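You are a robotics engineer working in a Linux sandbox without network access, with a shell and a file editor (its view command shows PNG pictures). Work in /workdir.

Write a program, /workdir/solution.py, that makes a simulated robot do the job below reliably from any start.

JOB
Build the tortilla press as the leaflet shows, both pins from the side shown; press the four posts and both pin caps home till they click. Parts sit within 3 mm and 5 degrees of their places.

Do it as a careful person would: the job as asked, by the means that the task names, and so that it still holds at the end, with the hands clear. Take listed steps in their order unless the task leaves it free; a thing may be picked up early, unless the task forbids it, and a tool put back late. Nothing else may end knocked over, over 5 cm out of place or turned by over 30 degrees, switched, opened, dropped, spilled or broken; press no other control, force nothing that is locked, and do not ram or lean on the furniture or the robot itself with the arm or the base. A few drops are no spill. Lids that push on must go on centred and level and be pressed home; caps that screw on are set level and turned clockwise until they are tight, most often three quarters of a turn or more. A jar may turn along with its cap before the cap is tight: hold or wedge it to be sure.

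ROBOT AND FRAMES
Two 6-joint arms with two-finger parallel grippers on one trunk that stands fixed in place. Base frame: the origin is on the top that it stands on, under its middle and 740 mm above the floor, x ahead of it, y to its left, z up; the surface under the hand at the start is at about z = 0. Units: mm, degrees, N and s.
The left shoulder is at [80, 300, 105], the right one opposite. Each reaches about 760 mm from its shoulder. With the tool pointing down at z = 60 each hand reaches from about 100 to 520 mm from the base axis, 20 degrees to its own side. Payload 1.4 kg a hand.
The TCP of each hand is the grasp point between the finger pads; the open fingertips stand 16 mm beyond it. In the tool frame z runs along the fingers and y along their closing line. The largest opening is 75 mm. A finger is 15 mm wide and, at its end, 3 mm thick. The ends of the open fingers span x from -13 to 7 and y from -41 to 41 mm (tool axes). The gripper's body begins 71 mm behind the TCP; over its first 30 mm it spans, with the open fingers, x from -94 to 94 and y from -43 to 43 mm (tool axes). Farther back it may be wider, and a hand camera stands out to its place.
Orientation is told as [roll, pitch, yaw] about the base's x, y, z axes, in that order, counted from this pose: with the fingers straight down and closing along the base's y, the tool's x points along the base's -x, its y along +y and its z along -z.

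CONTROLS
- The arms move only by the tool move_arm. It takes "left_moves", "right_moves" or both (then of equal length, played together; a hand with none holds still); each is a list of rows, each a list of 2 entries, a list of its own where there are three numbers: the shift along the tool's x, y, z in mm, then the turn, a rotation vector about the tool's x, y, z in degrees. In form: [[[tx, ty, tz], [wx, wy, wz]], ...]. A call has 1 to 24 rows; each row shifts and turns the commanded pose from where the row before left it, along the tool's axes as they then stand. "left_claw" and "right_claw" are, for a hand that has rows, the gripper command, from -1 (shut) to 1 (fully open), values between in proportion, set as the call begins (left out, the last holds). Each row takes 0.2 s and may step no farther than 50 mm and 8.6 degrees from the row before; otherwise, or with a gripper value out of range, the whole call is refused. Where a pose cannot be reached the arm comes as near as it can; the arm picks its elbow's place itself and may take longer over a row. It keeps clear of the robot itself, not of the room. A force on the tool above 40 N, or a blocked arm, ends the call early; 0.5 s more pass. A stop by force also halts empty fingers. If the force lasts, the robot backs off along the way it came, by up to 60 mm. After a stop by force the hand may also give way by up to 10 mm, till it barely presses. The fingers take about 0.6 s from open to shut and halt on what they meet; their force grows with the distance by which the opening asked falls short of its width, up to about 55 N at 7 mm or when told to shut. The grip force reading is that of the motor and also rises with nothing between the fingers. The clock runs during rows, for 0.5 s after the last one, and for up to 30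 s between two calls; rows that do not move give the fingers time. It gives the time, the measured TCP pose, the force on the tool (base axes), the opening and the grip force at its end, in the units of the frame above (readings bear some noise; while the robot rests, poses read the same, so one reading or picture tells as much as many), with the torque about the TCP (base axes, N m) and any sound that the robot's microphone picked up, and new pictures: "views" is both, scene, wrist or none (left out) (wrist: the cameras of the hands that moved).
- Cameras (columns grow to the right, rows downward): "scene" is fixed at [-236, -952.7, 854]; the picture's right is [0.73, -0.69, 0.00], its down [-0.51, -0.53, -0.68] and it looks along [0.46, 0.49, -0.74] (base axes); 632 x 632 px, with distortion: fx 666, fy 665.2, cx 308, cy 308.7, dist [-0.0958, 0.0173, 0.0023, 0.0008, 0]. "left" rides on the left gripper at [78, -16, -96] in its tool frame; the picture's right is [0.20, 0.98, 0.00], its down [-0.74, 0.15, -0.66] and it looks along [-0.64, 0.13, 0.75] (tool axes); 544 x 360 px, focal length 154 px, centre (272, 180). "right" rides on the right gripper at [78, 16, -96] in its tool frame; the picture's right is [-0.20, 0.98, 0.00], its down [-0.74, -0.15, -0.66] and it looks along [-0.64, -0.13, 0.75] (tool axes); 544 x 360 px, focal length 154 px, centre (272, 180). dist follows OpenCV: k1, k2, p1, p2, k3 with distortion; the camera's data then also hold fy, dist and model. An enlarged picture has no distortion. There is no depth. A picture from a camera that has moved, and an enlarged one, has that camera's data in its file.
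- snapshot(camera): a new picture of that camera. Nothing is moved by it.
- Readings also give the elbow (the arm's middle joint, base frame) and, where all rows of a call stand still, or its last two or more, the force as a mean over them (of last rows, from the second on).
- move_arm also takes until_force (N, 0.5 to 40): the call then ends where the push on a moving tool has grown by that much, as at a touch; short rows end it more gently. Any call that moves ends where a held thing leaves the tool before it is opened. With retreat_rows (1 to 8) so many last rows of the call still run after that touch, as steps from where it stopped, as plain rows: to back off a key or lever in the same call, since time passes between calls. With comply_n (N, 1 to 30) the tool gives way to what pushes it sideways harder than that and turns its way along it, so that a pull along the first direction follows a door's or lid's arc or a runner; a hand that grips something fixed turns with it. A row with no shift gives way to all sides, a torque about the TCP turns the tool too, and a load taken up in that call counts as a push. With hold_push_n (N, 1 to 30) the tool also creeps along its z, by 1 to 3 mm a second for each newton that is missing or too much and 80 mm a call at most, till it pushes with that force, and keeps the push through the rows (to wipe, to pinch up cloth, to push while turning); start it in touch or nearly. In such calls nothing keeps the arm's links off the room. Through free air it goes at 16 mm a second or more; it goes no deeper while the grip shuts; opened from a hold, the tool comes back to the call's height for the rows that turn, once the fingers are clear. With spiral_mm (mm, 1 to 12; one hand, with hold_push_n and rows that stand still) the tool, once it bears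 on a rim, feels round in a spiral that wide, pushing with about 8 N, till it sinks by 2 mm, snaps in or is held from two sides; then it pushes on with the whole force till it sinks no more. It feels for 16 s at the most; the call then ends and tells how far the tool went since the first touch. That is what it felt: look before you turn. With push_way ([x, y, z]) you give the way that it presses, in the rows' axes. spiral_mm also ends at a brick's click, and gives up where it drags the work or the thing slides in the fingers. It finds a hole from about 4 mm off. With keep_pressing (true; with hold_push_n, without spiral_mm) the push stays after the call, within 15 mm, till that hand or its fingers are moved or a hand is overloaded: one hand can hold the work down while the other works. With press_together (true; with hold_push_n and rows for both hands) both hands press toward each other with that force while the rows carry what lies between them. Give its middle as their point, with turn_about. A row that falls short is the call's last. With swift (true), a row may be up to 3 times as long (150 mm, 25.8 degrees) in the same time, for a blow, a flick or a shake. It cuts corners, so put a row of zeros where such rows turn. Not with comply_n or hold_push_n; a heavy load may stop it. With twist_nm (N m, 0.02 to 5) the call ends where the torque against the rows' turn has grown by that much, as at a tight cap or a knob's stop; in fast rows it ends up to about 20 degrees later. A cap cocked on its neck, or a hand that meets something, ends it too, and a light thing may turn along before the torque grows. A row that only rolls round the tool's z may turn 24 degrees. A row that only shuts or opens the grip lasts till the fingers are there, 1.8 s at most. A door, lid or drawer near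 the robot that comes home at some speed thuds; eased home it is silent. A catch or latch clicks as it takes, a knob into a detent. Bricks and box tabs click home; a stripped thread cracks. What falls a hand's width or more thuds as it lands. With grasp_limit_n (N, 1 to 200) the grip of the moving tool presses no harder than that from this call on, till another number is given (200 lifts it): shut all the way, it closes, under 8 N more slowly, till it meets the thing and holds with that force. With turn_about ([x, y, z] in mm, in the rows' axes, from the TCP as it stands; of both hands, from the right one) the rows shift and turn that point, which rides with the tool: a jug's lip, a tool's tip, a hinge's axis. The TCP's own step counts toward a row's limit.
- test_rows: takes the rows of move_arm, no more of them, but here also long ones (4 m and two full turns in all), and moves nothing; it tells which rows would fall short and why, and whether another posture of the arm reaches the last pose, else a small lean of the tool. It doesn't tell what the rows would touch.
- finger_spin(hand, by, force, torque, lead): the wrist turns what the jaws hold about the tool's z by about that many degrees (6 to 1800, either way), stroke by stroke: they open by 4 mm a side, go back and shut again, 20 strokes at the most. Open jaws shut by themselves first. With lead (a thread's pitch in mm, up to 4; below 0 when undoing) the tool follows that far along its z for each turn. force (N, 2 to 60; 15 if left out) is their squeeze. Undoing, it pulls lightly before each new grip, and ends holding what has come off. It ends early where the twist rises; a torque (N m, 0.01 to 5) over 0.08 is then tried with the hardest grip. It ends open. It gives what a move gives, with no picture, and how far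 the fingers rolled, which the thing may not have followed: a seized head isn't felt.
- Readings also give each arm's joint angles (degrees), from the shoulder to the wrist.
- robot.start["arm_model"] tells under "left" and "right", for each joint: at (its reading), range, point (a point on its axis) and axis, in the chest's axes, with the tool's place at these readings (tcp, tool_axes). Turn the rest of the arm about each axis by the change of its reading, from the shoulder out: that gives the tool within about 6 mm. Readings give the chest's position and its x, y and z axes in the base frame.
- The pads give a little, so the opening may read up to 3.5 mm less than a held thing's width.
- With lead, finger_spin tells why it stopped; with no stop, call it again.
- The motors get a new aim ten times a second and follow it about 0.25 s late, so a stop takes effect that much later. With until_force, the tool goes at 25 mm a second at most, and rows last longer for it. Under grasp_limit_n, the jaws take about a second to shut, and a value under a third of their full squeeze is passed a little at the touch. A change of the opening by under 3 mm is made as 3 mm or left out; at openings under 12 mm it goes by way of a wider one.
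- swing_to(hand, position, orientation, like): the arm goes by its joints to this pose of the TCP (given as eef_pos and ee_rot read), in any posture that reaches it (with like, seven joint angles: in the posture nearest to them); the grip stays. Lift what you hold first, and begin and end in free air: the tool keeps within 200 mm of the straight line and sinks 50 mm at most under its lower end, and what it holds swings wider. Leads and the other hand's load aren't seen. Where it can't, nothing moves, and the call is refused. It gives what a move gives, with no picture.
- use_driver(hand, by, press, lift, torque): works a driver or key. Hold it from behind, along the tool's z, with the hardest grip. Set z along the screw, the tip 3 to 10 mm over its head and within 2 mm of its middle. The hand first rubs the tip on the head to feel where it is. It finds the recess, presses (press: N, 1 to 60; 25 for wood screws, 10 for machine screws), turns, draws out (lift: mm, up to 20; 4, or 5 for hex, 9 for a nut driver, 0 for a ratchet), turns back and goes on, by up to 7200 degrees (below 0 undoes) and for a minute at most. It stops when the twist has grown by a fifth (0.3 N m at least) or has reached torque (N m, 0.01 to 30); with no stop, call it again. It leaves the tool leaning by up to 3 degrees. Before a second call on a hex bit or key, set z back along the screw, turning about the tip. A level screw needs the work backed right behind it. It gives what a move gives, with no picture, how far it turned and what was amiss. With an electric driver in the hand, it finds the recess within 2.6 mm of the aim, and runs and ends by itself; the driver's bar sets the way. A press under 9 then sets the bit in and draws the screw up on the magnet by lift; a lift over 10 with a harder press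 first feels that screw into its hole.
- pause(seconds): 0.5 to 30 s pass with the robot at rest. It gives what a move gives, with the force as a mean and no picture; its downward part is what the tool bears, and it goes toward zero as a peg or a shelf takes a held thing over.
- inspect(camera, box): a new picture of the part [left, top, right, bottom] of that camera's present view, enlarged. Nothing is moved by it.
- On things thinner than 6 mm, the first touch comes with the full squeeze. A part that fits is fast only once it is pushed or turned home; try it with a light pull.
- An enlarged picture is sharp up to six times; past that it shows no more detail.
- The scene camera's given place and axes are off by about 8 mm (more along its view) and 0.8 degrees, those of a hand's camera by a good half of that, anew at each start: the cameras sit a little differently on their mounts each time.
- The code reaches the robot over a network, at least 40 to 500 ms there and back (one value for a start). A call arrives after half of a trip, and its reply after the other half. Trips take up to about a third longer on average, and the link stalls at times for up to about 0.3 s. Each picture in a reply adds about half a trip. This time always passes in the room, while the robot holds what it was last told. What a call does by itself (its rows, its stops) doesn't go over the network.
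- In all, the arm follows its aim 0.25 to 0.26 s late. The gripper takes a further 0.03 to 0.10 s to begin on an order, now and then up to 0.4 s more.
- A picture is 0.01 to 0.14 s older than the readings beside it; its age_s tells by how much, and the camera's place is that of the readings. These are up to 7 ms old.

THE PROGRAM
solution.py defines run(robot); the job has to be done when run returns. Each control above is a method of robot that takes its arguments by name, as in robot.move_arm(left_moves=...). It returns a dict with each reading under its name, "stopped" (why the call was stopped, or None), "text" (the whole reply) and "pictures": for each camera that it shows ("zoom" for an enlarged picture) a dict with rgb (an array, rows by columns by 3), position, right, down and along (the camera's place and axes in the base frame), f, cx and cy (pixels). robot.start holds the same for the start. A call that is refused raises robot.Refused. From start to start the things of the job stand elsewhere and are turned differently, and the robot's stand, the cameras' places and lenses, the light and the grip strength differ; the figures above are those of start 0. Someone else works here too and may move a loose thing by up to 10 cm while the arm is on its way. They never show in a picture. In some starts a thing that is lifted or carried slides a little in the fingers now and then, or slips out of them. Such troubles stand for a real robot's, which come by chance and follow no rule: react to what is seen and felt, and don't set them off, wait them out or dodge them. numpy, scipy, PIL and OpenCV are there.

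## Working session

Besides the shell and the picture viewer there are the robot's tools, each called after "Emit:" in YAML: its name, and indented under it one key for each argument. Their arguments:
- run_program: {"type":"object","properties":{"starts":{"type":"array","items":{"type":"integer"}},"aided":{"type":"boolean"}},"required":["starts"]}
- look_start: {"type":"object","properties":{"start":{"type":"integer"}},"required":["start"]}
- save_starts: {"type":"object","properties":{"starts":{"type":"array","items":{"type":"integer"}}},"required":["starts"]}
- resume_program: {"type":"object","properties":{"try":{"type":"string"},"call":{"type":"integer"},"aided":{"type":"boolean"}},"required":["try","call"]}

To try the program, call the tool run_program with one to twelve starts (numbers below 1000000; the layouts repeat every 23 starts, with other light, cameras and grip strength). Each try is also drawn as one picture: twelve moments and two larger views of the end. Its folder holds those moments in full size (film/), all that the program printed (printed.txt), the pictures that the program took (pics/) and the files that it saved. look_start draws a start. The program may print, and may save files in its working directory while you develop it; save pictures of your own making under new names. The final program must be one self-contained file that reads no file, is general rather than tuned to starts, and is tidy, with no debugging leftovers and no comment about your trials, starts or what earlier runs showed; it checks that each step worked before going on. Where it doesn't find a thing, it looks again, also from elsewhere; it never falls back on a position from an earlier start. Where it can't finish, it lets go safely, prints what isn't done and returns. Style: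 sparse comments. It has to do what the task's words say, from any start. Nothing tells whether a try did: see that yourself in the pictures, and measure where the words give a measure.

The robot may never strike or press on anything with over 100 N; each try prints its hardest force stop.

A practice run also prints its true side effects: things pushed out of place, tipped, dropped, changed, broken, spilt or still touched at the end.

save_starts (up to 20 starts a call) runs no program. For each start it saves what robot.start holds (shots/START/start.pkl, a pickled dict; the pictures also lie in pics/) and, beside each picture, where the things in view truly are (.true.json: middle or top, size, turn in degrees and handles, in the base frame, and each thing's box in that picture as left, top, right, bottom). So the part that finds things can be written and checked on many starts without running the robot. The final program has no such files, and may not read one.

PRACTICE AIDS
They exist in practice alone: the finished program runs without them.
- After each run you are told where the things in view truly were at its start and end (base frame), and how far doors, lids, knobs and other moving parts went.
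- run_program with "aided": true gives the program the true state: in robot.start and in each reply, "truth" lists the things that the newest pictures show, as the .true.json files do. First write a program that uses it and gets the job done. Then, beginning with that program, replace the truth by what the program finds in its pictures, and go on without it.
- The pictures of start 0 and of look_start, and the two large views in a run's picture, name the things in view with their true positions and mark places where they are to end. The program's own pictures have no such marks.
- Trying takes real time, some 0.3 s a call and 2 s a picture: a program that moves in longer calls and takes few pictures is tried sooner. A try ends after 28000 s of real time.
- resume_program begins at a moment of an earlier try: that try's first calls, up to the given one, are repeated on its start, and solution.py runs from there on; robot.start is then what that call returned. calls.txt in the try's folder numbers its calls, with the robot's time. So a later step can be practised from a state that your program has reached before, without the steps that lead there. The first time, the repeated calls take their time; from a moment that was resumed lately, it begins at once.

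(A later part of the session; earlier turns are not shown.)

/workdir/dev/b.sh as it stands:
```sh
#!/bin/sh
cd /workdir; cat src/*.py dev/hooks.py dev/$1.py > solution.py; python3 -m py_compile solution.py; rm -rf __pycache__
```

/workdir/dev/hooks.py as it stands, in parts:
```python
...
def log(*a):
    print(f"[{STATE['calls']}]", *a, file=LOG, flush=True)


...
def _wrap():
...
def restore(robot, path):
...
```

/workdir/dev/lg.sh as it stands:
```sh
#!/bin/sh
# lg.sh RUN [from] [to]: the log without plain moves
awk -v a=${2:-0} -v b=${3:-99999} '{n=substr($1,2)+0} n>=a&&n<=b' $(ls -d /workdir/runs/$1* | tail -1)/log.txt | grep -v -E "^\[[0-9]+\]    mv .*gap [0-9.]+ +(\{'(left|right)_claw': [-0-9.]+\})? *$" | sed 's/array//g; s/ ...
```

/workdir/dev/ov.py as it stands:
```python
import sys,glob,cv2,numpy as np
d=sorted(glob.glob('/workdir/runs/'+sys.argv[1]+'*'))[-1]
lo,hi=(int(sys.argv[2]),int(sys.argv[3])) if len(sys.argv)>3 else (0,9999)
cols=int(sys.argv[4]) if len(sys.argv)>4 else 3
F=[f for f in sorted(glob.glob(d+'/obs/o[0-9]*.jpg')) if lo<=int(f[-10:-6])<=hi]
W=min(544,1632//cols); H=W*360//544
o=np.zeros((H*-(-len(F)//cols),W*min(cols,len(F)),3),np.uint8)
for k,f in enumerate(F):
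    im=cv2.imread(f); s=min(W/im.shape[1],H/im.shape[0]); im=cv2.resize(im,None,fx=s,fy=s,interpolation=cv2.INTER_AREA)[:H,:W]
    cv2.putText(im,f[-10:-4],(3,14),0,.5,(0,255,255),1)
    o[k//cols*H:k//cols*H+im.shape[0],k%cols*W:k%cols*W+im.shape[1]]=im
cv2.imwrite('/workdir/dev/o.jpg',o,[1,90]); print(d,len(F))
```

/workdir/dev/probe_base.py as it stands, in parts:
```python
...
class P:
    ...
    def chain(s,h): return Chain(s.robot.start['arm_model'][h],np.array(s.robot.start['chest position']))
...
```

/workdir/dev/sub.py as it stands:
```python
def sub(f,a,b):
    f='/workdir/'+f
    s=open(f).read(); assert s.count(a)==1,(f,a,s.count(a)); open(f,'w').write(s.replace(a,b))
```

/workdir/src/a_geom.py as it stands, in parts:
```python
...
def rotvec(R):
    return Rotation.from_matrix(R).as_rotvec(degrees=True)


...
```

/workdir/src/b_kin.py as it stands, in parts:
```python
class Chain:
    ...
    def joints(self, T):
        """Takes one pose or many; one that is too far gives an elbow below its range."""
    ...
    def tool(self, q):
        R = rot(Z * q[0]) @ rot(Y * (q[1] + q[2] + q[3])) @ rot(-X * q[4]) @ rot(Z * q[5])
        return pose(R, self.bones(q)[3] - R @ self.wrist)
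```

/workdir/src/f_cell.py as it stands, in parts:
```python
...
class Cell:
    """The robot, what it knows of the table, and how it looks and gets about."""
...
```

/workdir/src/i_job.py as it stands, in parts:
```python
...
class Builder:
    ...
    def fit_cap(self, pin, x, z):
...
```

```bash
cd /workdir; cat src/i_job.py
```

```text
POSTS = {"short post": (24, 60, HINGE_X), "tall post": (32, 84, FULCRUM_X)}
ROUND, SPINS = ("hinge pin", "pin cap"), range(-45, 46, 15)
HALF_TURN = pose(rot(Z * 180))


class Builder:
    def __init__(self, cell):
        self.cell = cell
        self.base = cell.named("press base")[0]

    def loose(self, name):
        return [t for t in self.cell.named(name) if not t.built]

    def check_grip(self, arm, width):
        if not width - 5 < arm.gap < width + 3:
            raise Lost(arm.held)

    def pick(self, part, step):
        cell, arm, g = self.cell, step.arm, step.grasp
        part.T = planned = step.source[1]
        on_part = g.T
        resting = [part.parent, part] if part.parent else [part]
        cell.park(cell.other(arm))
        cell.travel(arm, shift(0, 0, 40) @ part.T @ on_part, g.opening)
        for height in (22, 22, None):
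            aimed = inv(arm.hand.T) @ part.T
            cell.observe(arm, resting, part.corners(), 45 if part.parent else 14)
            distance, angle = apart(planned @ on_part, part.T @ on_part)
            if distance > 12 or angle > 12:
                raise Trouble(f"the {part.name} has moved")
            distance, angle = apart(aimed @ on_part, inv(arm.hand.T) @ part.T @ on_part)
            if distance < 4 and angle < 3 or height is None:
                break
            arm.settle(shift(0, 0, height) @ part.T @ on_part)
        arm.settle(shift(0, 0, 18) @ part.T @ on_part)
        arm.settle(part.T @ on_part, 8, 2)
        arm.set_gap(0)
        arm.held, arm.grip, arm.width = part, inv(on_part), g.width
        slip = (inv(arm.hand.T) @ part.T @ on_part)[:3, 3]
        arm.grip = arm.first_grip = shift(slip[0], 0, slip[2]) @ arm.grip
        part.parent = part.floor = None
        self.check_grip(arm, g.width)
        arm.glide(shift(0, 0, 38) @ arm.hand.T)
        arm.loosen(2 * (g.width == 30))
        self.check_grip(arm, g.width)

    def steer(self, arm, T, pace=12, within=2.5):
        arm.settle(T @ inv(arm.grip), pace, within)
        self.check_grip(arm, arm.width)

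    def let_go(self, arm, opening, parent, floor, way=(0, 0, 40)):
        part, arm.held = arm.held, None
        part.parent, part.floor, part.doubt = parent, floor, Part.PUT
        arm.set_gap(opening)
        arm.glide(shift(*way) @ arm.hand.T, 12)
        part.level()

    def put_down(self, part, step):
        cell, arm, (station, target) = self.cell, step.arm, step.target
        parent = station.on or min((t for t in cell.things if t is not part), key=lambda t: np.linalg.norm(t.middle() - target[:3, 3]))
        spot = inv(parent.T) @ target
        floor = apply(target, part.shape.corners())[:, 2].min()
        cell.travel(arm, shift(0, 0, 40) @ target @ inv(arm.grip))
        self.check_grip(arm, arm.width)
        for height in (8, None):
            focus = np.vstack([part.corners(), apply(parent.T @ spot, part.shape.corners())] + [parent.corners()] * (not station.on))
            cell.observe(arm, [parent], focus, 45)
            if height:
                self.steer(arm, shift(0, 0, height) @ parent.T @ spot)
        arm.glide(shift(0, 0, -0.8) @ parent.T @ spot @ inv(arm.grip), 3, touching=True)
        self.let_go(arm, step.grasp.opening, station.on, floor)

    def post_stations(self, post):
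        height, out = POSTS[post.name][1], []
        for x, y in ((-25, -55), (-25, 0), (-25, 55), (25, -55), (25, 55)):
            for yaw in range(0, 360, 20):
                T = self.base.T @ flat(x, y, yaw, DECK)
                if yaw < 180:
                    out.append(Station([T, T @ HALF_TURN], on=self.base))
                if x < 0:
                    T = self.base.T @ flat(0, 0.9 * y, yaw, DECK + 8) @ pose(rot(X * 90)) @ shift(0, 0, -height / 2)
                    out.append(Station([T, T @ HALF_TURN], on=self.base))
        return out

    def table_stations(self, part):
        """Free places near a large part where it can be laid down, turned."""
        cell, out = self.cell, []
        outline = part.shape.edges[::12, :3]
        known = ConvexHull(np.vstack([t.corners()[:, :2] for t in cell.things])).equations
        for dx in (-70, 0, 70):
            for dy in (-70, 0, 70):
                for yaw in range(0, 360, 30):
                    T = flat(part.T[0, 3] + dx, part.T[1, 3] + dy, yaw)
                    P = apply(T, outline) * (1, 1, 0) + 18 * Z
                    if (known[:, :2] @ T[:2, 3] + known[:, 2]).max() < -40 and cell.gaps(P, np.zeros(len(P)), [part]).min() > 15:
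                        out.append(Station([T], cost=np.hypot(dx, dy) / 100))
        return out

    def fetch(self, part, grasps, stations, goal):
        """Takes up a part, if need be by way of other places, till a hand holds it as its goal needs."""
        for _ in range(6):
            steps = Planner(self.cell, part, grasps, [Station(spun(part.T, SPINS) if part.name in ROUND else [part.T])] + stations(part) + [goal()]).solve()
            self.pick(part, steps[0])
            if len(steps) == 1:
                return steps[0]
            self.put_down(part, steps[0])
        raise Trouble(f"the {part.name} cannot be taken in the right way")

    def miss(self, part, seat, point=(0, 0, 0)):
        """How far a point of the part is from where it is in the seat, in the axes of the base."""
        return apply(inv(self.base.T) @ part.T, point) - apply(seat, point)

    def fit_post(self, name, side):
        cell, base, (width, height, x) = self.cell, self.base, POSTS[name]
        post = min(self.loose(name), key=lambda t: np.linalg.norm(t.middle() - base.middle()))
        seat = shift(x, side * POST_Y, DECK - SOCKET_DEPTH)
        step = self.fetch(post, post_grasps(width, height), self.post_stations, lambda: Station(
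            [base.T @ seat, base.T @ seat @ HALF_TURN], [(0, 0, 45)], price=lambda arm, tools: (tilt_of(tools) / 9) ** 2))
        arm = step.arm
        if step.target[1][:3, 0] @ base.T[:3, 0] < 0:
            seat = seat @ HALF_TURN

        def above(z):
            return base.T @ shift(0, 0, z) @ seat @ inv(arm.grip)

        def off_centre():
            return np.abs(self.miss(post, seat)[:2]).max()

        def look():
            cell.observe(arm, [base], apply(base.T @ seat, [(0, 0, 15), (0, 0, 60)]), 70)

        cell.travel(arm, above(45))
        self.check_grip(arm, arm.width)
        look()
        for _ in range(14):
            for _ in range(3):
                arm.arrive(above(SOCKET_DEPTH + 4), 12 * Z)
                if off_centre() < 1.2:
                    break
            self.check_grip(arm, arm.width)
            look()
            if off_centre() < 1.3:
                arm.glide(above(6), 4, touching=True)
                if self.miss(post, seat)[2] < SOCKET_DEPTH - 4.5:
                    break
                look()
        else:
            raise Trouble(f"the {name} does not find its socket")
        clicks = cell.clicks
        for z in (-8, -13, -18, -23, -28):
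            if arm.glide(above(z), 4, touching=True)["stopped"] or cell.clicks > clicks or arm.force[2] > 32:
                break
        arm.glide(above(0), 5, touching=True)
        self.let_go(arm, step.grasp.opening, base, None)
        cell.things.remove(post)
        base.shape = base.shape.joined(post.shape, seat)

    def lay(self, part, grasps, seat, hover, lower):
        """Lays the lid or the lever between the posts."""
        cell, base = self.cell, self.base
        step = self.fetch(part, fitting(part.shape, grasps), self.table_stations, lambda: Station(
            [base.T @ seat], [(0, 0, 40), base.T[:3, :3] @ hover], price=lambda arm, tools: (tilt_of(tools) / 30) ** 2))
        arm = step.arm

        def at(move):
            return base.T @ move @ seat @ inv(arm.grip)

        def look():
            self.check_grip(arm, arm.width)
            cell.observe(arm, [base], base.corners(), 10, cell.witness(None, base, np.vstack([base.corners(), part.corners()]), 10))
            log('  lay', part.name, [self.miss(part, seat, p).round(1) for p in ((-100, 0, 0), (100, 0, 0))], arm.force)

        cell.travel(arm, at(shift(*hover)))
        look()
        side = max((-1, 1), key=lambda s: arm.chain.slack(arm.joints_for(at(shift(0, 0, hover[2] / 2) @ about(seat[:3, 3], 12 * s * X)))))
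        lower(arm, at, look, side)
        arm.glide(at(shift(0, 0, -1.5)), 3, touching=True)
        self.let_go(arm, step.grasp.opening, base, None)
        part.doubt = np.array([2, 2, 2, 1, 1, 1.0])
        cell.observe(arm, [base, part], base.corners(), 10, cell.witness(None, base, np.vstack([base.corners(), part.corners()]), 10))
        log('  laid', part.name, [self.miss(part, seat, p).round(1) for p in ((-100, 0, 0), (100, 0, 0))])
        part.built = True

    def fit_lid(self):
        def lower(arm, at, look, side):
            rolled = about((0, -15 * side, DECK + 17), 11 * side * X)
            arm.glide(at(shift(5, 0, 54)), 10)
            look()
            arm.trace([at(shift(-1.5, 0, 55)), at(shift(-1.5, 0, 39)), at(shift(-1, 3.5 * side, 35) @ rolled)], 6)
            look()
            arm.trace([at(shift(-1, 3.5 * side, 25.5) @ rolled), at(shift(-1, -2.5 * side, 25.5) @ rolled), at(shift(-1, -2.2 * side, 23)), at(shift(0, 0, 12))], 4)
            look()
            arm.glide(at(shift(0, 0, 4)), 4, touching=True)
            look()

        self.lay(self.cell.named("press lid")[0], bar_grasps(4.5, 32, (-10, 0, 10)), shift(0, 0, DECK), (18, 0, 66), lower)

    def fit_lever(self):
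        def lower(arm, at, look, side):
            edge = (112, -15 * side, DECK + 42)
            pitched = about(edge, 6.8 * Y)
            rolled = pitched @ about(edge, 13 * side * X)
            arm.glide(at(shift(0, 3.5 * side, 11) @ rolled), 10)
            look()
            arm.trace([at(shift(0, 3.5 * side, 0) @ rolled), at(shift(0, -2.5 * side, 0) @ rolled), at(shift(0, -2.2 * side, 0) @ pitched)], 4)
            look()
            arm.glide(at(shift(0, 0, 1) @ about(edge, 0.7 * Y)), 4, touching=True)
            look()

        self.lay(self.cell.named("press lever")[0], bar_grasps(19, 14, (-12, 0, 12)), shift(0, 0, DECK + 42), (0, 0, 48), lower)

    def round_stations(self, part):
        cell, out = self.cell, []
        spots = [(x, y, 0) for x in (-80, 0, 80) for y in (-140, 140)]
        if part.name == "pin cap":
            spots += [(x, y, DECK + 17) for x in (-35, 35) for y in (-50, 50)]
        for x, y, z in spots:
            for yaw in range(0, 360, 30):
                T = self.base.T @ flat(x, y, yaw, z + 8.9)
                if part.name == "hinge pin":
                    T = T @ shift(0, -30) @ about((0, 7.6, -8.9), -4 * X)
                P = apply(T, part.shape.corners()) * (1, 1, 0) + (z + 18) * Z
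                if cell.gaps(P, np.zeros(len(P)), [part]).min() > 14:
                    out.append(Station(spun(T, SPINS), cost=1.0 * (z > 0), on=self.base))
        return out

    def axle_station(self, seat, side, way, sight=1.0, alone=False):
        """A pin or cap at its seat, coming from one side; the hand's camera should look along it."""
        T, out = self.base.T @ seat, side * self.base.T[:3, 1]

        def price(arm, tools):
            ray = tools[..., :3, :] @ arm.mount[:, 3] - (T[:3, 3] - 40 * out)
            askew = np.degrees(np.arccos(ray @ out / np.linalg.norm(ray, axis=-1)))
            corners = tools[..., None, :3, :] @ np.column_stack([Planner.EXTREMES[:, :3], np.ones(4)])[:, :, None]
            beyond = (Planner.EXTREMES[:, 3] - (corners[..., 0] - self.base.T[:3, 3]) @ out).max(-1)
            fits = (arm.sign * out[1] > 0) & ((sight == 0) | (np.abs(tools[..., :3, 1] @ out) < 0.5)) & (alone | (beyond < -2))
            return np.where(fits, sight * (askew / 45) ** 2, np.inf)

        return Station(spun(T, range(-40, 41, 10)), [way * out, way * out + 35 * Z], -20 * out * (not alone), price=price)

    def spin_of(self, step, seat):
        return seat @ pose(rot(Y * rotvec((self.base.T @ seat)[:3, :3].T @ step.target[1][:3, :3])[1]))

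    def fit_pin(self, x, z):
        cell, base, pin = self.cell, self.base, self.loose("hinge pin")[0]
        seat, tip = shift(x, -POST_Y - 15.6, z), 84 * Y
        step = self.fetch(pin, round_grasps(-2.5, False), self.round_stations, lambda: self.axle_station(shift(0, -16) @ seat, -1, 70, alone=True))
        arm, seat = step.arm, self.spin_of(step, seat)

        def at(out, up=0):
            return base.T @ shift(0, -out, up) @ seat @ inv(arm.grip)

        def look():
            self.check_grip(arm, arm.width)
            focus = np.vstack([pin.corners(), apply(base.T @ seat, (0, 8, 0))])
            cell.observe(arm, [base], focus, 60, cell.witness(None, base, focus, 80))
            log('  pin', self.miss(pin, seat).round(1), self.miss(pin, seat, tip).round(1), arm.force, base.T[:2, 3])

        cell.travel(arm, at(92, 35))
        look()
        arm.glide(at(92))
        for _ in range(10):
            arm.arrive(at(81), -12 * base.T[:3, 1])
            look()
            if np.hypot(*self.miss(pin, seat, tip)[::2]) < 1.6:
                break
        for out in (66, 50, 33, 16):
            arm.glide(at(out), 5, touching=True)
            base.doubt = np.array([2, 4, 0.2, 0.15, 0.15, 1.5])
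            look()
        self.let_go(arm, step.grasp.opening, base, None)
        pin.built = True
        return pin

    def fit_cap(self, pin, x, z):
        cell, base, cap = self.cell, self.base, self.loose("pin cap")[0]
        seat, home = shift(x, POST_Y + 18, z), shift(x, -POST_Y - 15.6, z)
        step = self.fetch(cap, round_grasps(3, True), self.round_stations, lambda: self.axle_station(seat, 1, 25))
        arm, seat = step.arm, self.spin_of(step, seat)

        def at(out, up=0):
            return base.T @ shift(0, out, up) @ seat @ inv(arm.grip)

        def look():
            self.check_grip(arm, arm.width)
            focus = np.vstack([cap.corners(), apply(base.T @ seat, (0, -10, 0))])
            cell.observe(arm, [base], focus, 70, cell.witness(None, base, focus, 80))
            log('  cap', self.miss(cap, seat, -9 * Y).round(1), arm.force, backer.force, base.T[:2, 3])

        backing = Planner(cell, pin, head_pushes(), [self.axle_station(home, -1, 24, 0)] * 2).solve()[0]
        backer, g, home = backing.arm, backing.grasp, self.spin_of(backing, home)

        def backing_at(out, up=0):
            return base.T @ shift(0, -out, up) @ home @ g.T

        cell.travel(arm, at(28, 35))
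        look()
        arm.glide(at(28))
        cell.travel(backer, backing_at(8 - self.miss(pin, home)[1], 30), 0)
        for up in (0, None):
            cell.observe(backer, [base, pin], pin.corners(), 60)
            if up is not None:
                backer.settle(backing_at(8 - self.miss(pin, home)[1], up), 8, 2)
        backer.glide(backing_at(0), 4, touching=True)
        pin.T = base.T @ home
        for _ in range(10):
            arm.arrive(at(16), 12 * base.T[:3, 1])
            look()
            if np.hypot(*self.miss(cap, seat, -9 * Y)[::2]) < 1.6:
                break
        clicks = cell.clicks
        for a, b in ((6, -2), (0, -4), (-4, -8), (-8, -12), (-12, -16), (-16, -20), (-20, -24)):
            reply = cell.together({arm: at(a), backer: backing_at(b)}, 3)
            log('  press', a, self.miss(cap, seat).round(1), (backer.hand.T - backing_at(0))[:3, 3], arm.force, backer.force)
            if cell.clicks > clicks or reply["stopped"]:
                break
        cell.together({arm: at(0), backer: backing_at(0)}, 4)
        self.let_go(arm, step.grasp.opening, base, None)
        backer.trace([backing_at(10), backing_at(14, 35)], 12)
        cap.built = True
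```

```bash
cd /workdir; sh dev/lg.sh 019 0 999 220; ls runs/019_start13 | head -30
```

```text
[277] checkpoint fit_pin
[277] plan hinge pin 7.8 0.0s | r w18/29 tilt -15>-18 to [439. 11. 68.]
[280] obs r ['0.72 hinge pin', '0.71 hinge pin', '0.71 hinge pin'] pin board: [-4.2 -1.7 -2.9 -0.2 1. -0.2] hinge pin: [-3.5 -0.9 -1.8 -0.2 1. -0.4]
[287] obs r ['0.63 hinge pin', '0.70 hinge pin', '0.75 hinge pin'] press base: [-1.7 -2.4 0.5 0. 0. -0.6] hinge pin: [-0. -0.3 0.5 -3.3 0.1 1. ]
[287] pin [ 1. -88.9 33.9] [ -0.7 -89.1 28.6] [-6.4 -3. -3. ] [339.78 69.33]
[291] obs r ['0.82 hinge pin'] press base: [-0.5 1.1 -0.9 -0.1 0.1 0.1] hinge pin: [ 0.2 0.3 -0.1 2.5 -0.2 -1.5]
[291] pin [ -0.2 -81.3 1.9] [ 1.1 -81.5 6.4] [-2.6 -2.1 -1.2] [339.9 69.86]
[294] obs r ['0.75 hinge pin', '0.79 hinge pin'] press base: [ 0.1 0.3 -0.4 -0. -0. 0.1] hinge pin: [ 0.1 -0.4 0.2 -2. -0.1 -0.2]
[294] pin [ 0.2 -81.2 1.1] [ 1.1 -81.2 -1. ] [-4.2 -3.7 -0.6] [339.94 70.08]
[297] obs r ['0.81 hinge pin'] press base: [-0.4 1. -0. 0. -0. 0.1] hinge pin: [-0.1 0.4 -0.2 2.2 0. 0. ]
[297] pin [ 0.2 -69.6 -1.5] [ 0.1 -69.6 -0.2] [-3.3 -2.9 -2. ] [339.71 70.85]
[300] obs r ['0.73 hinge pin', '0.65 hinge pin', '0.68 hinge pin'] press base: [ 0.4 -1. -0.2 -0.1 0. -0.1] hinge pin: [ 0. -0.2 0.1 -0.1 -0. -0.1]
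[300] pin [ 0.7 -50.2 -1. ] [ 0.5 -50.2 -1.4] [-3.6 -2.9 -0.8] [339.93 70.22]
[303] obs r ['0.66 hinge pin', '0.72 hinge pin', '0.77 hinge pin'] press base: [ 0.3 0.4 0.3 0.1 -0.1 0. ] hinge pin: [ 0.2 0.3 -0.2 -2.2 -0.1 -0.5]
[303] pin [ 0.6 -32.9 -0.5] [ 1.6 -33. -4. ] [1.7 0.7 0.7] [339.99 70.4 ]
[306] obs r ['0.67 hinge pin', '0.72 hinge pin', '0.75 hinge pin'] press base: [-0.8 1.3 0.3 0. -0. -0.1] hinge pin: [-0. -0.4 0.3 0.1 0. 0.4]
[306] pin [ 0.9 -22.3 -1.6] [ 1. -22.4 -3.8] [6.3 2.6 3.5] [339.15 71.43]
[308] checkpoint fit_cap
[308] plan pin cap 17.6 0.9s | r w18/29 tilt 0>-30 to [254. 209. 20.] | l w18/29 tilt -40>-40 to [440. 121. 66.]
[310] obs r ['0.73 pin cap', '0.73 pin cap', '0.74 pin cap'] pin board: [ 0.5 -1.7 -1.4 -0.1 0. -0.4] pin cap: [ 2.7 -2.8 -1.6 -0.4 0.1 -0.9]
[312] obs r ['0.84 pin cap'] pin board: [-0.1 -0.2 -0.4 -0.2 0. 0. ] pin cap: [-1.1 -0.2 -0.6 -0.4 0. -0.6]
[318] obs r ['0.76 press base'] press base: [ 2.9 -0.9 3.2 0.7 0.1 0. ] pin cap: [-0.1 -0.1 -0.9 -0. 0. 0.1]
[320] obs r ['0.83 pin cap'] press base: [ 0.3 -0.6 -1.3 -0.1 0.1 -0. ] pin cap: [-0. -0. 0.1 -0.1 0. -0. ]
[323] plan pin cap 9.6 0.0s | l w18/29 tilt -40>-40 to [440. 121. 66.]
[327] obs l ['0.83 press base'] press base: [-0.4 -0.9 -0.4 -0.2 0.2 0.1] pin cap: [-3.6 -1.8 -0.6 0.1 0.3 -0.1]
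[331] plan hinge pin 7.4 0.0s | r w0/0 tilt 20>20 to [438. 11. 70.]
[334] obs lw ['0.88 press base'] press base: [-0.6 0.8 -0.9 0.2 0.3 0. ] pin cap: [-0. 2. 0. 0.5 0. -0. ]
[334] cap [ 0.8 28.8 36.5] [-3.9 1.4 -1.4] [ 1. -1.7 0.6] [340.63 70. ]
[337] obs r ['0.80 hinge pin'] press base: [-1.8 -1.9 -3.7 -0.5 0.3 -0. ] hinge pin: [-3.1 -3.2 -3.3 -0.4 0.3 0.3]
[340] obs r ['0.81 hinge pin'] press base: [ 0.7 0. -0.2 -0.2 0. -0.2] hinge pin: [ 0.6 -0.4 -0.2 -0.3 0. -0.6]
[344] obs l ['0.80 pin cap'] press base: [-0.3 -0.2 -0.1 0. 0.2 0.1] pin cap: [ 0.2 -1.6 -0.1 -0.3 -0.1 0. ]
[344] cap [-0.4 13.5 1.7] [-5.8 1.6 -0.8] [-4.1 -2.5 -0.1] [340.91 70.15]
[347] obs l ['0.78 pin cap'] press base: [-0. -0.4 0.1 -0. 0. -0.1] pin cap: [ 0. 0.1 0.1 -0.6 -0. 0.1]
[347] cap [-0.3 17.9 -0.9] [ 3. 0.9 -0.4] [-2.9 -2.5 -0.3] [340.99 69.98]
[348] press 6 [-0.5 5. -0.5] [0.19 1.88 0.06] [ 1.5 0.7 -0.2] [-3.2 -3.3 -1.3]
[349] press 0 [-0.2 0.1 0.7] [-0.21 1.88 0.38] [-4.3 1.9 -0.1] [-4.7 -4. -0.8]
[350] press -4 [-0.2 -0.5 -0.7] [-0.12 2.76 -1.37] [-1.6 4.6 1. ] [-4.8 -5.7 -0.3]
[351] press -8 [-0.6 -1.1 -0.6] [-0.54 3.43 -2.07] [-2.8 6.2 3.5] [-3.5 -7.3 0.3]
[352] press -12 [-1. -1.6 -1.1] [-0.67 4.21 -5.14] [-2. 9.2 5.3] [-4.9 -9.1 0. ]
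[353] press -16 [-1.5 -2.5 -1. ] [-0.77 4.63 -5.4 ] [-0.4 12. 8.6] [ -4.2 -10.1 2.4]
[354] press -20 [-1.7 -2.8 -1.4] [-1.07 5.01 -6.71] [ 2.6 13.5 11.7] [-0.5 -8.3 2.2]
[358] checkpoint fit_lever
[358] plan press lever 7.3 0.0s | l w30/46 tilt -10>-10 to [358. 70. 92.]
[362] obs l ['0.98 press lever'] press lever: [ 0.9 -1.1 -0.9 0. -0.4 0.8]
[370] obs lw ['0.88 press base'] press base: [ 0.2 1. 0.6 -0. -0.1 0.4] press lever: [ 2.4 0.1 -0.6 0. -0.4 -0.5]
[370] lay press lever [([ 4.2, -0. , 43.8]), ([ 4.2, -0.2, 43.5])] [ 4.8 -3.7 0.9]
[373] obs lw ['0.93 press lever'] press base: [ 1.7 -0.6 0.1 -0.1 -0.1 0.2] press lever: [ 0.7 -0.1 -0.1 -0.1 0.1 0.1]
[373] lay press lever [([ 1.9, -2.1, 38.1]), ([ 0.4, -3. , 14.2])] [ 4.7 -2.8 0.3]
[376] obs lw ['0.94 press lever'] press base: [-1.7 -0.2 -0.9 0.1 0.2 -0.2] press lever: [-0.3 -0. 0.5 0.1 -0. -0. ]
[376] lay press lever [([ 3.9, 0.2, 25.1]), ([ 2.8, -1.3, 4.1])] [-5.3 4.7 -2.9]
[379] obs lw ['0.89 press base'] press base: [-1.1 -0.7 0.1 -0. -0. -0. ] press lever: [-0.7 0.1 -0.4 -0.1 -0.2 0.1]
[379] lay press lever [([3.1, 0.3, 3.3]), ([ 3.1, -1.2, 3. ])] [ 3.8 -2.1 4.4]
[384] obs lw ['0.86 press base'] press base: [ 1.2 0.4 0.2 -0.1 0.1 0.1] press lever: [ 1.3 -0.2 1.6 -0.9 0.2 0.4]
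[384] laid press lever [([ 2.7, -0.9, 1.5]), ([ 2.6, -1.5, 3.5])]
[384] checkpoint fit_pin
[384] plan hinge pin 7.7 0.0s | r w18/29 tilt -10>-10 to [236. 11. 92.]
[387] obs r ['0.73 hinge pin', '0.72 hinge pin', '0.73 hinge pin'] pin board: [-1.5 1.6 -0. 0. 0. 0.3] hinge pin: [-0.3 1.6 -0.1 0.1 0. 2.9]
[394] obs rw ['0.72 hinge pin', '0.74 hinge pin', '0.70 hinge pin'] press base: [-0.1 2.1 2.2 0.5 0.1 -0.1] hinge pin: [ 0.2 0.3 0.1 1.9 -0.1 -0.6]
[394] pin [ -0.2 -91.7 34.1] [ -0.2 -91.8 36.6] [-1.3 -2.5 -0.6] [340.68 70.14]
[398] obs rw ['0.86 hinge pin'] press base: [-1.4 1.5 0.6 0.1 0. 0.1] hinge pin: [ 0.1 -0.3 0.3 0.6 -0. -0.1]
[398] pin [ 0.5 -83.1 -1.4] [ 0.3 -83.1 -0.5] [-1.2 -3.4 -0.6] [340.26 70.57]
[401] obs rw ['0.75 hinge pin', '0.75 hinge pin', '0.73 hinge pin'] press base: [-0.6 0.7 0. 0. 0.1 0.1] hinge pin: [-0.1 0.1 -0.1 0.2 0. 0. ]
[401] pin [ 0.7 -70.9 2.1] [ 1. -71. 0.9] [-1.5 -5. 0.2] [340.08 71.13]
[404] obs rw ['0.74 hinge pin', '0.78 hinge pin'] press base: [-0.8 0.8 -0.2 0. 0.1 0.2] hinge pin: [ 0.2 -0. 0.1 -2.9 -0.1 -0.3]
[404] pin [ 0.8 -58.2 2.2] [ 2.1 -58.5 -5.1] [-0.9 -7.3 -1.2] [339.85 72.01]
[407] obs rw ['0.86 hinge pin'] press base: [-0.8 4.1 0.6 0.1 -0. -1.5] hinge pin: [-0.1 -0.1 0. 1.1 0. -0. ]
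[407] pin [ 2.1 -58. 1.2] [ 1.1 -58.2 -4.1] [-0.9 -5.6 -1. ] [339.4 75.28]
[410] obs r ['0.38 press base', '0.80 hinge pin'] press base: [-1.7 14.4 0.8 0.2 0. -6.1] hinge pin: [ 0.2 0.3 -0.4 0.3 -0. 0.1]
[410] pin [ 8.1 -57.1 1. ] [ -0. -57.7 -5. ] [ 1.3 -0.5 3.3] [338.11 88.96]
[412] checkpoint fit_cap
[412] plan pin cap 18.1 1.0s | r w18/29 tilt 0>-45 to [268. 235. 18.] | l w18/29 tilt -40>-40 to [242. 153. 90.]
[414] obs r ['0.77 pin cap'] pin board: [-2.2 -3.6 -2.1 -0.6 0.5 0.5] pin cap: [-1.1 -3.6 -2.3 -0.8 0.4 -0.3]
[416] obs r ['0.88 pin cap'] pin board: [-0.1 0.3 -0.3 -0.1 0. 0.1] pin cap: [ 0.1 0.3 -0.3 -0.3 0. -0.4]
[425] obs r ['0.66 press base', '0.68 press base', '0.70 press base'] press base: [ 2.5 -1.5 -0. -0. -0.1 -0.6] pin cap: [-0. 0. 0.6 0. 0. 0. ]
[427] obs r ['0.75 pin cap', '0.80 pin cap'] press base: [-1.4 -0.7 1.5 0.6 0.3 -0.2] pin cap: [ 0.1 -0.1 -0.7 0. -0.1 0.1]
[430] plan pin cap 8.9 0.0s | l w18/29 tilt -40>-40 to [242. 152. 90.]
[434] obs l ['0.83 pin cap'] press base: [-1.6 -0.3 -1.4 -0.2 0.2 0.1] pin cap: [-0.7 0.2 -1.4 0.2 0.3 0.4]
[438] plan hinge pin 7.1 0.0s | r w0/0 tilt 10>10 to [228. 49. 94.]
[441] obs lw ['0.94 press base'] press base: [-0.5 0.3 -0.3 -0. 0.3 0.3] pin cap: [-0.1 1.1 -0.1 0.3 0. -0. ]
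[441] cap [-1.2 28.9 34.9] [-2.4 0.6 -1.4] [ 1.4 -0.3 0.9] [338.54 87.21]
[444] obs r ['0.44 hinge pin', '0.47 hinge pin', '0.49 hinge pin'] press base: [ 0. 0. -0. 0. -0.1 -0. ] hinge pin: [ 0. -0. 0. 0. 0. 0.]
calls.txt
cp_0277_fit_pin.pkl
cp_0308_fit_cap.pkl
cp_0358_fit_lever.pkl
cp_0384_fit_pin.pkl
cp_0412_fit_cap.pkl
film
film.png
log.txt
obs
pics
printed.txt
solution.py
```

View /workdir/start0/pics/000_scene.png

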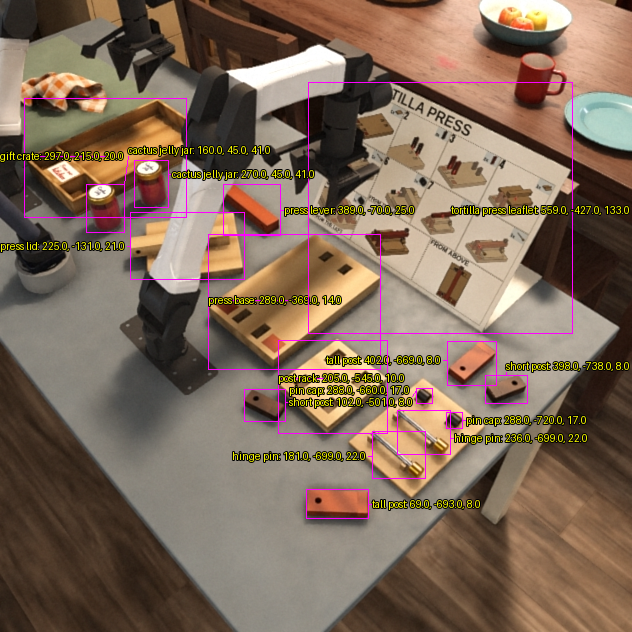

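```bash
cd /workdir; python3 dev/ov.py 019 334 384 4; ls runs/019_start13/film runs/019_start13/pics | head -40
```

```text
/workdir/runs/019_start13 17
runs/019_start13/film:
00_386s.png
01_407s.png
02_428s.png
03_451s.png
04_476s.png
05_502s.png
06_559s.png
07_590s.png
08_622s.png
09_657s.png
10_695s.png
11_712s.png

runs/019_start13/pics:
321_zoom.json
321_zoom.png
324_zoom.json
324_zoom.png
331_zoom.json
331_zoom.png
332_zoom.json
332_zoom.png
335_zoom.json
335_zoom.png
336_zoom.json
336_zoom.png
338_zoom.json
338_zoom.png
339_zoom.json
339_zoom.png
341_zoom.json
341_zoom.png
342_zoom.json
342_zoom.png
344_zoom.json
344_zoom.png
345_zoom.json
345_zoom.png
347_zoom.json
```

View /workdir/dev/o.jpg

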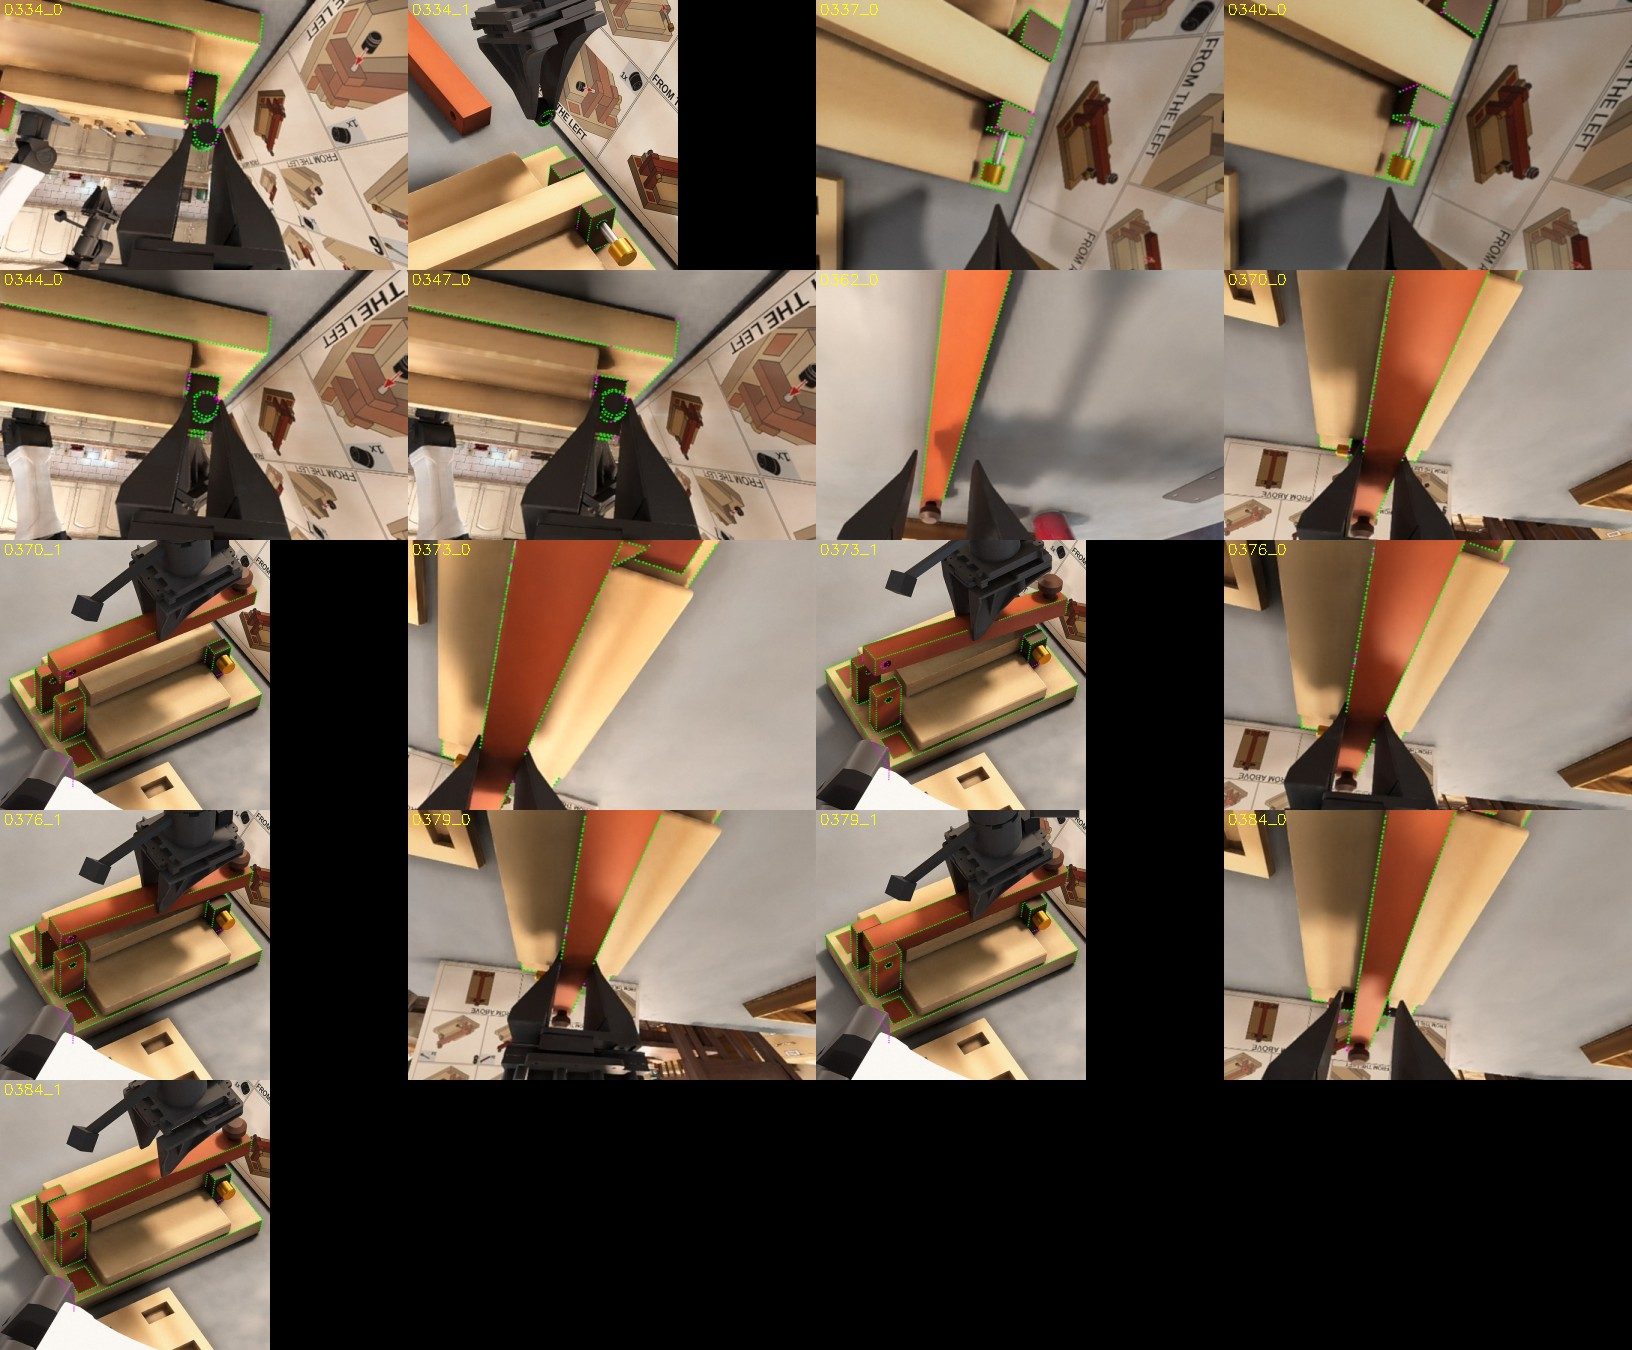

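```bash
cd /workdir; sed -n 345,356p runs/019_start13/calls.txt | cut -c1-300; awk '{n=substr($1,2)+0} n>=346&&n<=357' runs/019_start13/log.txt | cut -c1-200; cat dev/fake.py dev/fk.sh dev/off.py dev/sub.py
```

```text
345 546.5 s move_arm
346 546.8 s inspect
347 547.5 s inspect
348 549.9 s move_arm
349 551.5 s move_arm
350 552.9 s move_arm
351 554.3 s move_arm
352 555.7 s move_arm
353 557.1 s move_arm
354 558.5 s move_arm
355 560.9 s move_arm
356 562.4 s move_arm
[347] obs l ['0.78 pin cap'] press base: [-0.  -0.4  0.1 -0.   0.  -0.1] pin cap: [ 0.   0.1  0.1 -0.6 -0.   0.1]
[347]   cap [-0.3 17.9 -0.9] [ 3.   0.9 -0.4] [-2.9 -2.5 -0.3] [340.99  69.98]
[348]    mv l 6 t 549.9 [438.4, 124.2, 69.1] F [1.5, 0.7, -0.2] gap 17.0   
[348]    mv r 6 t 549.9 [438.3, 15.2, 77.5] F [-3.2, -3.3, -1.3] gap 0.0   
[348]   press 6 [-0.5  5.  -0.5] [0.19 1.88 0.06] [ 1.5  0.7 -0.2] [-3.2 -3.3 -1.3]
[349]    mv l 4 t 551.5 [438.6, 119.3, 70.3] F [-4.3, 1.9, -0.1] gap 17.0   
[349]    mv r 4 t 551.5 [437.9, 15.2, 77.8] F [-4.7, -4.0, -0.8] gap 0.0   
[349]   press 0 [-0.2  0.1  0.7] [-0.21  1.88  0.38] [-4.3  1.9 -0.1] [-4.7 -4.  -0.8]
[350]    mv l 3 t 552.9 [438.6, 118.4, 68.9] F [-1.6, 4.6, 1.0] gap 17.0   
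[350]    mv r 3 t 552.9 [438.0, 16.2, 76.0] F [-4.8, -5.7, -0.3] gap 0.0   
[350]   press -4 [-0.2 -0.5 -0.7] [-0.12  2.76 -1.37] [-1.6  4.6  1. ] [-4.8 -5.7 -0.3]
[351]    mv l 3 t 554.3 [438.2, 117.7, 69.1] F [-2.8, 6.2, 3.5] gap 17.0   
[351]    mv r 3 t 554.3 [437.6, 17.0, 75.2] F [-3.5, -7.3, 0.3] gap 0.0   
[351]   press -8 [-0.6 -1.1 -0.6] [-0.54  3.43 -2.07] [-2.8  6.2  3.5] [-3.5 -7.3  0.3]
[352]    mv l 3 t 555.7 [437.7, 117.0, 68.6] F [-2.0, 9.2, 5.3] gap 17.0   
[352]    mv r 3 t 555.7 [437.5, 17.9, 72.0] F [-4.9, -9.1, 0.0] gap 0.0   
[352]   press -12 [-1.  -1.6 -1.1] [-0.67  4.21 -5.14] [-2.   9.2  5.3] [-4.9 -9.1  0. ]
[353]    mv l 3 t 557.1 [437.1, 115.9, 68.7] F [-0.4, 12.0, 8.6] gap 17.0   
[353]    mv r 3 t 557.1 [437.4, 18.4, 71.7] F [-4.2, -10.1, 2.4] gap 0.0   
[353]   press -16 [-1.5 -2.5 -1. ] [-0.77  4.63 -5.4 ] [-0.4 12.   8.6] [ -4.2 -10.1   2.4]
[354]    mv l 3 t 558.5 [436.8, 115.4, 68.4] F [2.6, 13.5, 11.7] gap 17.0   
[354]    mv r 3 t 558.5 [437.1, 18.9, 70.3] F [-0.5, -8.3, 2.2] gap 0.0   
[354]   press -20 [-1.7 -2.8 -1.4] [-1.07  5.01 -6.71] [ 2.6 13.5 11.7] [-0.5 -8.3  2.2]
[355]    mv l 8 t 560.9 [439.5, 119.2, 68.9] F [-3.3, 0.0, 0.7] gap 17.0   
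[355]    mv r 8 t 560.9 [437.2, 11.4, 74.8] F [5.3, 3.1, 0.9] gap 0.0   
[356]    mv l 2 t 562.4 [439.9, 118.4, 68.2] F [2.4, -0.9, 0.5] gap 29.0 {'left_claw': -0.23}  
[357]    mv l 5 t 564.2 [442.0, 115.8, 106.2] F [3.5, 0.1, -0.2] gap 29.0   
exec(open('/workdir/dev/off.py').read())
def truth(s):
    T=[];seen=set()
    for c in ['scene','left','right']:
        for t in json.load(open(f'/workdir/shots/{s}/pics/000_{c}.true.json'))['things']:
            k=(t['name'],tuple(t['centre']))
            if k not in seen: seen.add(k); T.append(t)
    N={t['name']:t for t in T}
    if 'tortilla press leaflet' not in N: T.append(dict(name='tortilla press leaflet',centre=[602,N['press base']['centre'][1]-30,0],yaw=-90))
    if 'pin board' not in N:
        p=max([t for t in T if t['name']=='hinge pin'],key=lambda t:t['centre'][0]); T.append(dict(name='pin board',centre=[p['centre'][0]-.5,p['centre'][1]+4,0],yaw=p['yaw']-90))
    return T
class Fake:
    Refused=Exception
    def __init__(s,n):
        s.start=pickle.load(open(f'/workdir/shots/{n}/start.pkl','rb')); s.r=dict(s.start); s.r.update(text='heard: snap',stopped=None); s.n=0
        s.T={h:pose(Rotation.from_euler('xyz',s.r[h+'_ee_rot'],degrees=True).as_matrix()@DOWN,s.r[h+'_eef_pos']) for h in ('left','right')}
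    def move_arm(s,**k):
        s.n+=1
        for h in s.T:
            for t,w in k.get(h+'_moves',[]):
                assert np.linalg.norm(t)<=50 and np.linalg.norm(w)<=8.6,(t,w)
                s.T[h]=s.T[h]@pose(rot(w),t)
            if h+'_claw' in k: s.r[h+'_finger_gap']=max(37.5*(k[h+'_claw']+1),17.5*bool(s.cell.arms[h=='right'].held or 20<s.r[h+'_finger_gap']<50))
            s.r[h+'_eef_pos']=s.T[h][:3,3].tolist(); s.r[h+'_ee_rot']=Rotation.from_matrix(s.T[h][:3,:3]@DOWN).as_euler('xyz',degrees=True).tolist()
        return dict(s.r)
def world(s):
    cell=Cell(Fake(s)); cell.robot.cell=cell; from_truth(cell,truth(s)); return cell
Cell.observe=lambda *a,**k: None
Cell.witness=lambda *a,**k: None
Builder.check_grip=lambda *a: None
solve=Planner.solve; PLANS=[]
def solve2(self):
    r=solve(self); PLANS.append((self.total,r)); return r
Planner.solve=solve2
def short(s):
    a,b=s.source[1]@s.grasp.T,s.target[1]@s.grasp.T
    return f"{s.arm.side[0]}{tilt_of(a)*np.sign(a[2,0]+1e-6):.0f}>{tilt_of(b)*np.sign(b[2,0]+1e-6):.0f}"
if __name__=='__main__':
  for s in map(int,sys.argv[1:]):
    cell=world(s); b=Builder(cell); out=[]; t0=time.time(); S={}
    def ideal(name,seat):
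        for t in cell.arms: t.held=None
        p=b.loose(name)[0]; p.T=b.base.T@seat; p.built=True; p.parent=b.base; p.floor=None; return p
    for n,(w,h,x) in POSTS.items():
        for side,p in zip((1,-1),cell.named(n)): cell.things.remove(p); b.base.shape=b.base.shape.joined(p.shape,shift(x,side*POST_Y,12))
    steps=[('lid',b.fit_lid,('press lid',shift(0,0,DECK))),('pin',lambda:b.fit_pin(100,57),('hinge pin',shift(100,-55,57))),('cap',lambda:b.fit_cap([p for p in cell.named('hinge pin') if p.built][-1],100,57),('pin cap',shift(100,41.7,57))),
       ('lever',b.fit_lever,('press lever',shift(0,0,DECK+42))),('pin',lambda:b.fit_pin(-104,81),('hinge pin',shift(-104,-55,81))),('cap',lambda:b.fit_cap([p for p in cell.named('hinge pin') if p.built][-1],-104,81),('pin cap',shift(-104,41.7,81)))]
    for n,f,i in steps:
        PLANS.clear(); e=''
        try: f()
        except IndexError: e='(unseen)'
        except Trouble as x: e='!!'+str(x)+'@'+','.join(str(fr.name) for fr in traceback.extract_tb(x.__traceback__)[-3:]); ideal(*i)
        out.append(n+' '+(f'{PLANS[0][0]:.0f} '+','.join(map(short,PLANS[0][1])) if PLANS else '')+(' b'+short(PLANS[-1][1][0]).split('>')[0] if n=='cap' and not e else '')+e)
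    print(s,b.base.T[:2,3].round(),f'{time.time()-t0:.0f}s',' | '.join(out),flush=True)
#!/bin/sh
cd /workdir; (python3 dev/${F:-fake}.py 0 1 2 3 4 5 6 7 8 9 10 > /tmp/a.txt 2>&1 & python3 dev/${F:-fake}.py 11 12 13 14 15 16 17 18 19 20 21 22 > /tmp/b.txt 2>&1; wait); cat /tmp/a.txt /tmp/b.txt | sed 's/no hand can bring the [a-z ]* to its place@fetch,solve2,solve/NOPLAN/g'
import sys,glob,json,os
os.makedirs('/tmp/off',exist_ok=True); os.chdir('/tmp/off')
exec(compile(''.join(open(f).read() for f in sorted(glob.glob('/workdir/src/*.py')))+open('/workdir/dev/hooks.py').read(),'all','exec'))
class R: start={}; Refused=Exception
def sub(f,a,b):
    f='/workdir/'+f
    s=open(f).read(); assert s.count(a)==1,(f,a,s.count(a)); open(f,'w').write(s.replace(a,b))
```

```bash
cd /workdir; cat > dev/m4.py <<'E'
def run(robot):
    _wrap()
    b, pin, x, z = restore(robot, '019*/cp_0308_fit_cap.pkl')
    cell = b.cell
    tog = Cell.together
    def tog2(self, goals, pace):
        r = tog(self, goals, pace)
        for arm in goals:
            T = arm.chain.tool(arm.q)
            J = np.column_stack([np.concatenate([(arm.chain.tool(arm.q + .01 * d)[:3, 3] - T[:3, 3]) / 1000, np.radians(rotvec(arm.chain.tool(arm.q + .01 * d)[:3, :3] @ T[:3, :3].T))]) / np.radians(.01) for d in np.eye(6)])
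            w = np.concatenate([r[arm.side + '_force'], r[arm.side + '_torque']])
            log('  K', arm.side[0], 'dq', arm.chain.joints(arm.aim) - arm.q, 'tau', -J.T @ w, 'q', arm.q.round())
        return r
    Cell.together = tog2
    b.fit_cap(pin, x, z)
E
python3 - <<'E'
exec(open('/workdir/dev/sub.py').read())
sub('src/i_job.py','(-16, -20), (-20, -24)):','(-16, -20), (-20, -24), (-24, -28), (-28, -32), (-32, -36), (-36, -40)):')
E
sh dev/b.sh m4
```

```text
(no output)
```

Emit:
resume_program:
  try: "runs/019_start13"
  call: 308

```text
start 13: the program ran to its end; ended at 571 s after 52 calls; force stops 0; side effects: none; picture: runs/020_start13/film.png
truly, at the start (base frame, mm): press base middle [340.0, 70.0, 14.0], turned -90.0 degrees; press lid middle [290.0, 314.0, 21.0], turned -2.0 degrees; press lever middle [425.0, 349.0, 25.0], turned 2.0 degrees; hinge pin middle [186.0, -273.0, 22.0], turned 5.0 degrees; hinge pin middle [240.0, -268.0, 22.0], turned 5.0 degrees; short post middle [155.0, 196.0, 8.0], turned -51.0 degrees; short post middle [126.0, -93.0, 8.0], turned 45.0 degrees; tall post middle [469.0, -247.0, 8.0], turned -49.0 degrees; tall post middle [139.0, 40.0, 8.0], turned -137.0 degrees; pin cap middle [290.0, -225.0, 17.0], turned -175.0 degrees; pin cap middle [295.0, -285.0, 17.0], turned -175.0 degrees; pin board middle [240.0, -265.0, 11.0], turned -85.0 degrees; cactus jelly jar middle [320.0, 495.0, 41.0], turned -90.0 degrees; post rack middle [255.0, -95.0, 10.0], turned -90.0 degrees; cactus jelly jar middle [210.0, 495.0, 41.0], turned -90.0 degrees; tortilla press leaflet middle [595.0, 33.0, 133.0], turned -89.0 degrees
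truly, at the end (base frame, mm): press base middle [339.0, 70.0, 14.0], turned -90.0 degrees; press lid middle [351.0, 70.0, 48.0], turned -90.0 degrees; press lever middle [425.0, 349.0, 25.0], turned 2.0 degrees; hinge pin middle [439.0, 68.0, 56.0], turned 180.0 degrees; hinge pin middle [240.0, -268.0, 22.0], turned 5.0 degrees; short post middle [440.0, 93.0, 42.0], turned 90.0 degrees; short post middle [439.0, 46.0, 42.0], turned -90.0 degrees; tall post middle [235.0, 46.0, 54.0], turned -90.0 degrees; tall post middle [236.0, 94.0, 54.0], turned 90.0 degrees; pin cap middle [439.0, 112.0, 56.0], turned 179.0 degrees; pin cap middle [295.0, -285.0, 17.0], turned -175.0 degrees; tortilla press leaflet middle [595.0, 33.0, 133.0], turned -89.0 degrees; post rack middle [255.0, -95.0, 10.0], turned -90.0 degrees; pin board middle [240.0, -265.0, 11.0], turned -85.0 degrees; cactus jelly jar middle [320.0, 495.0, 41.0], turned -90.0 degrees; cactus jelly jar middle [210.0, 495.0, 41.0], turned -90.0 degrees
```

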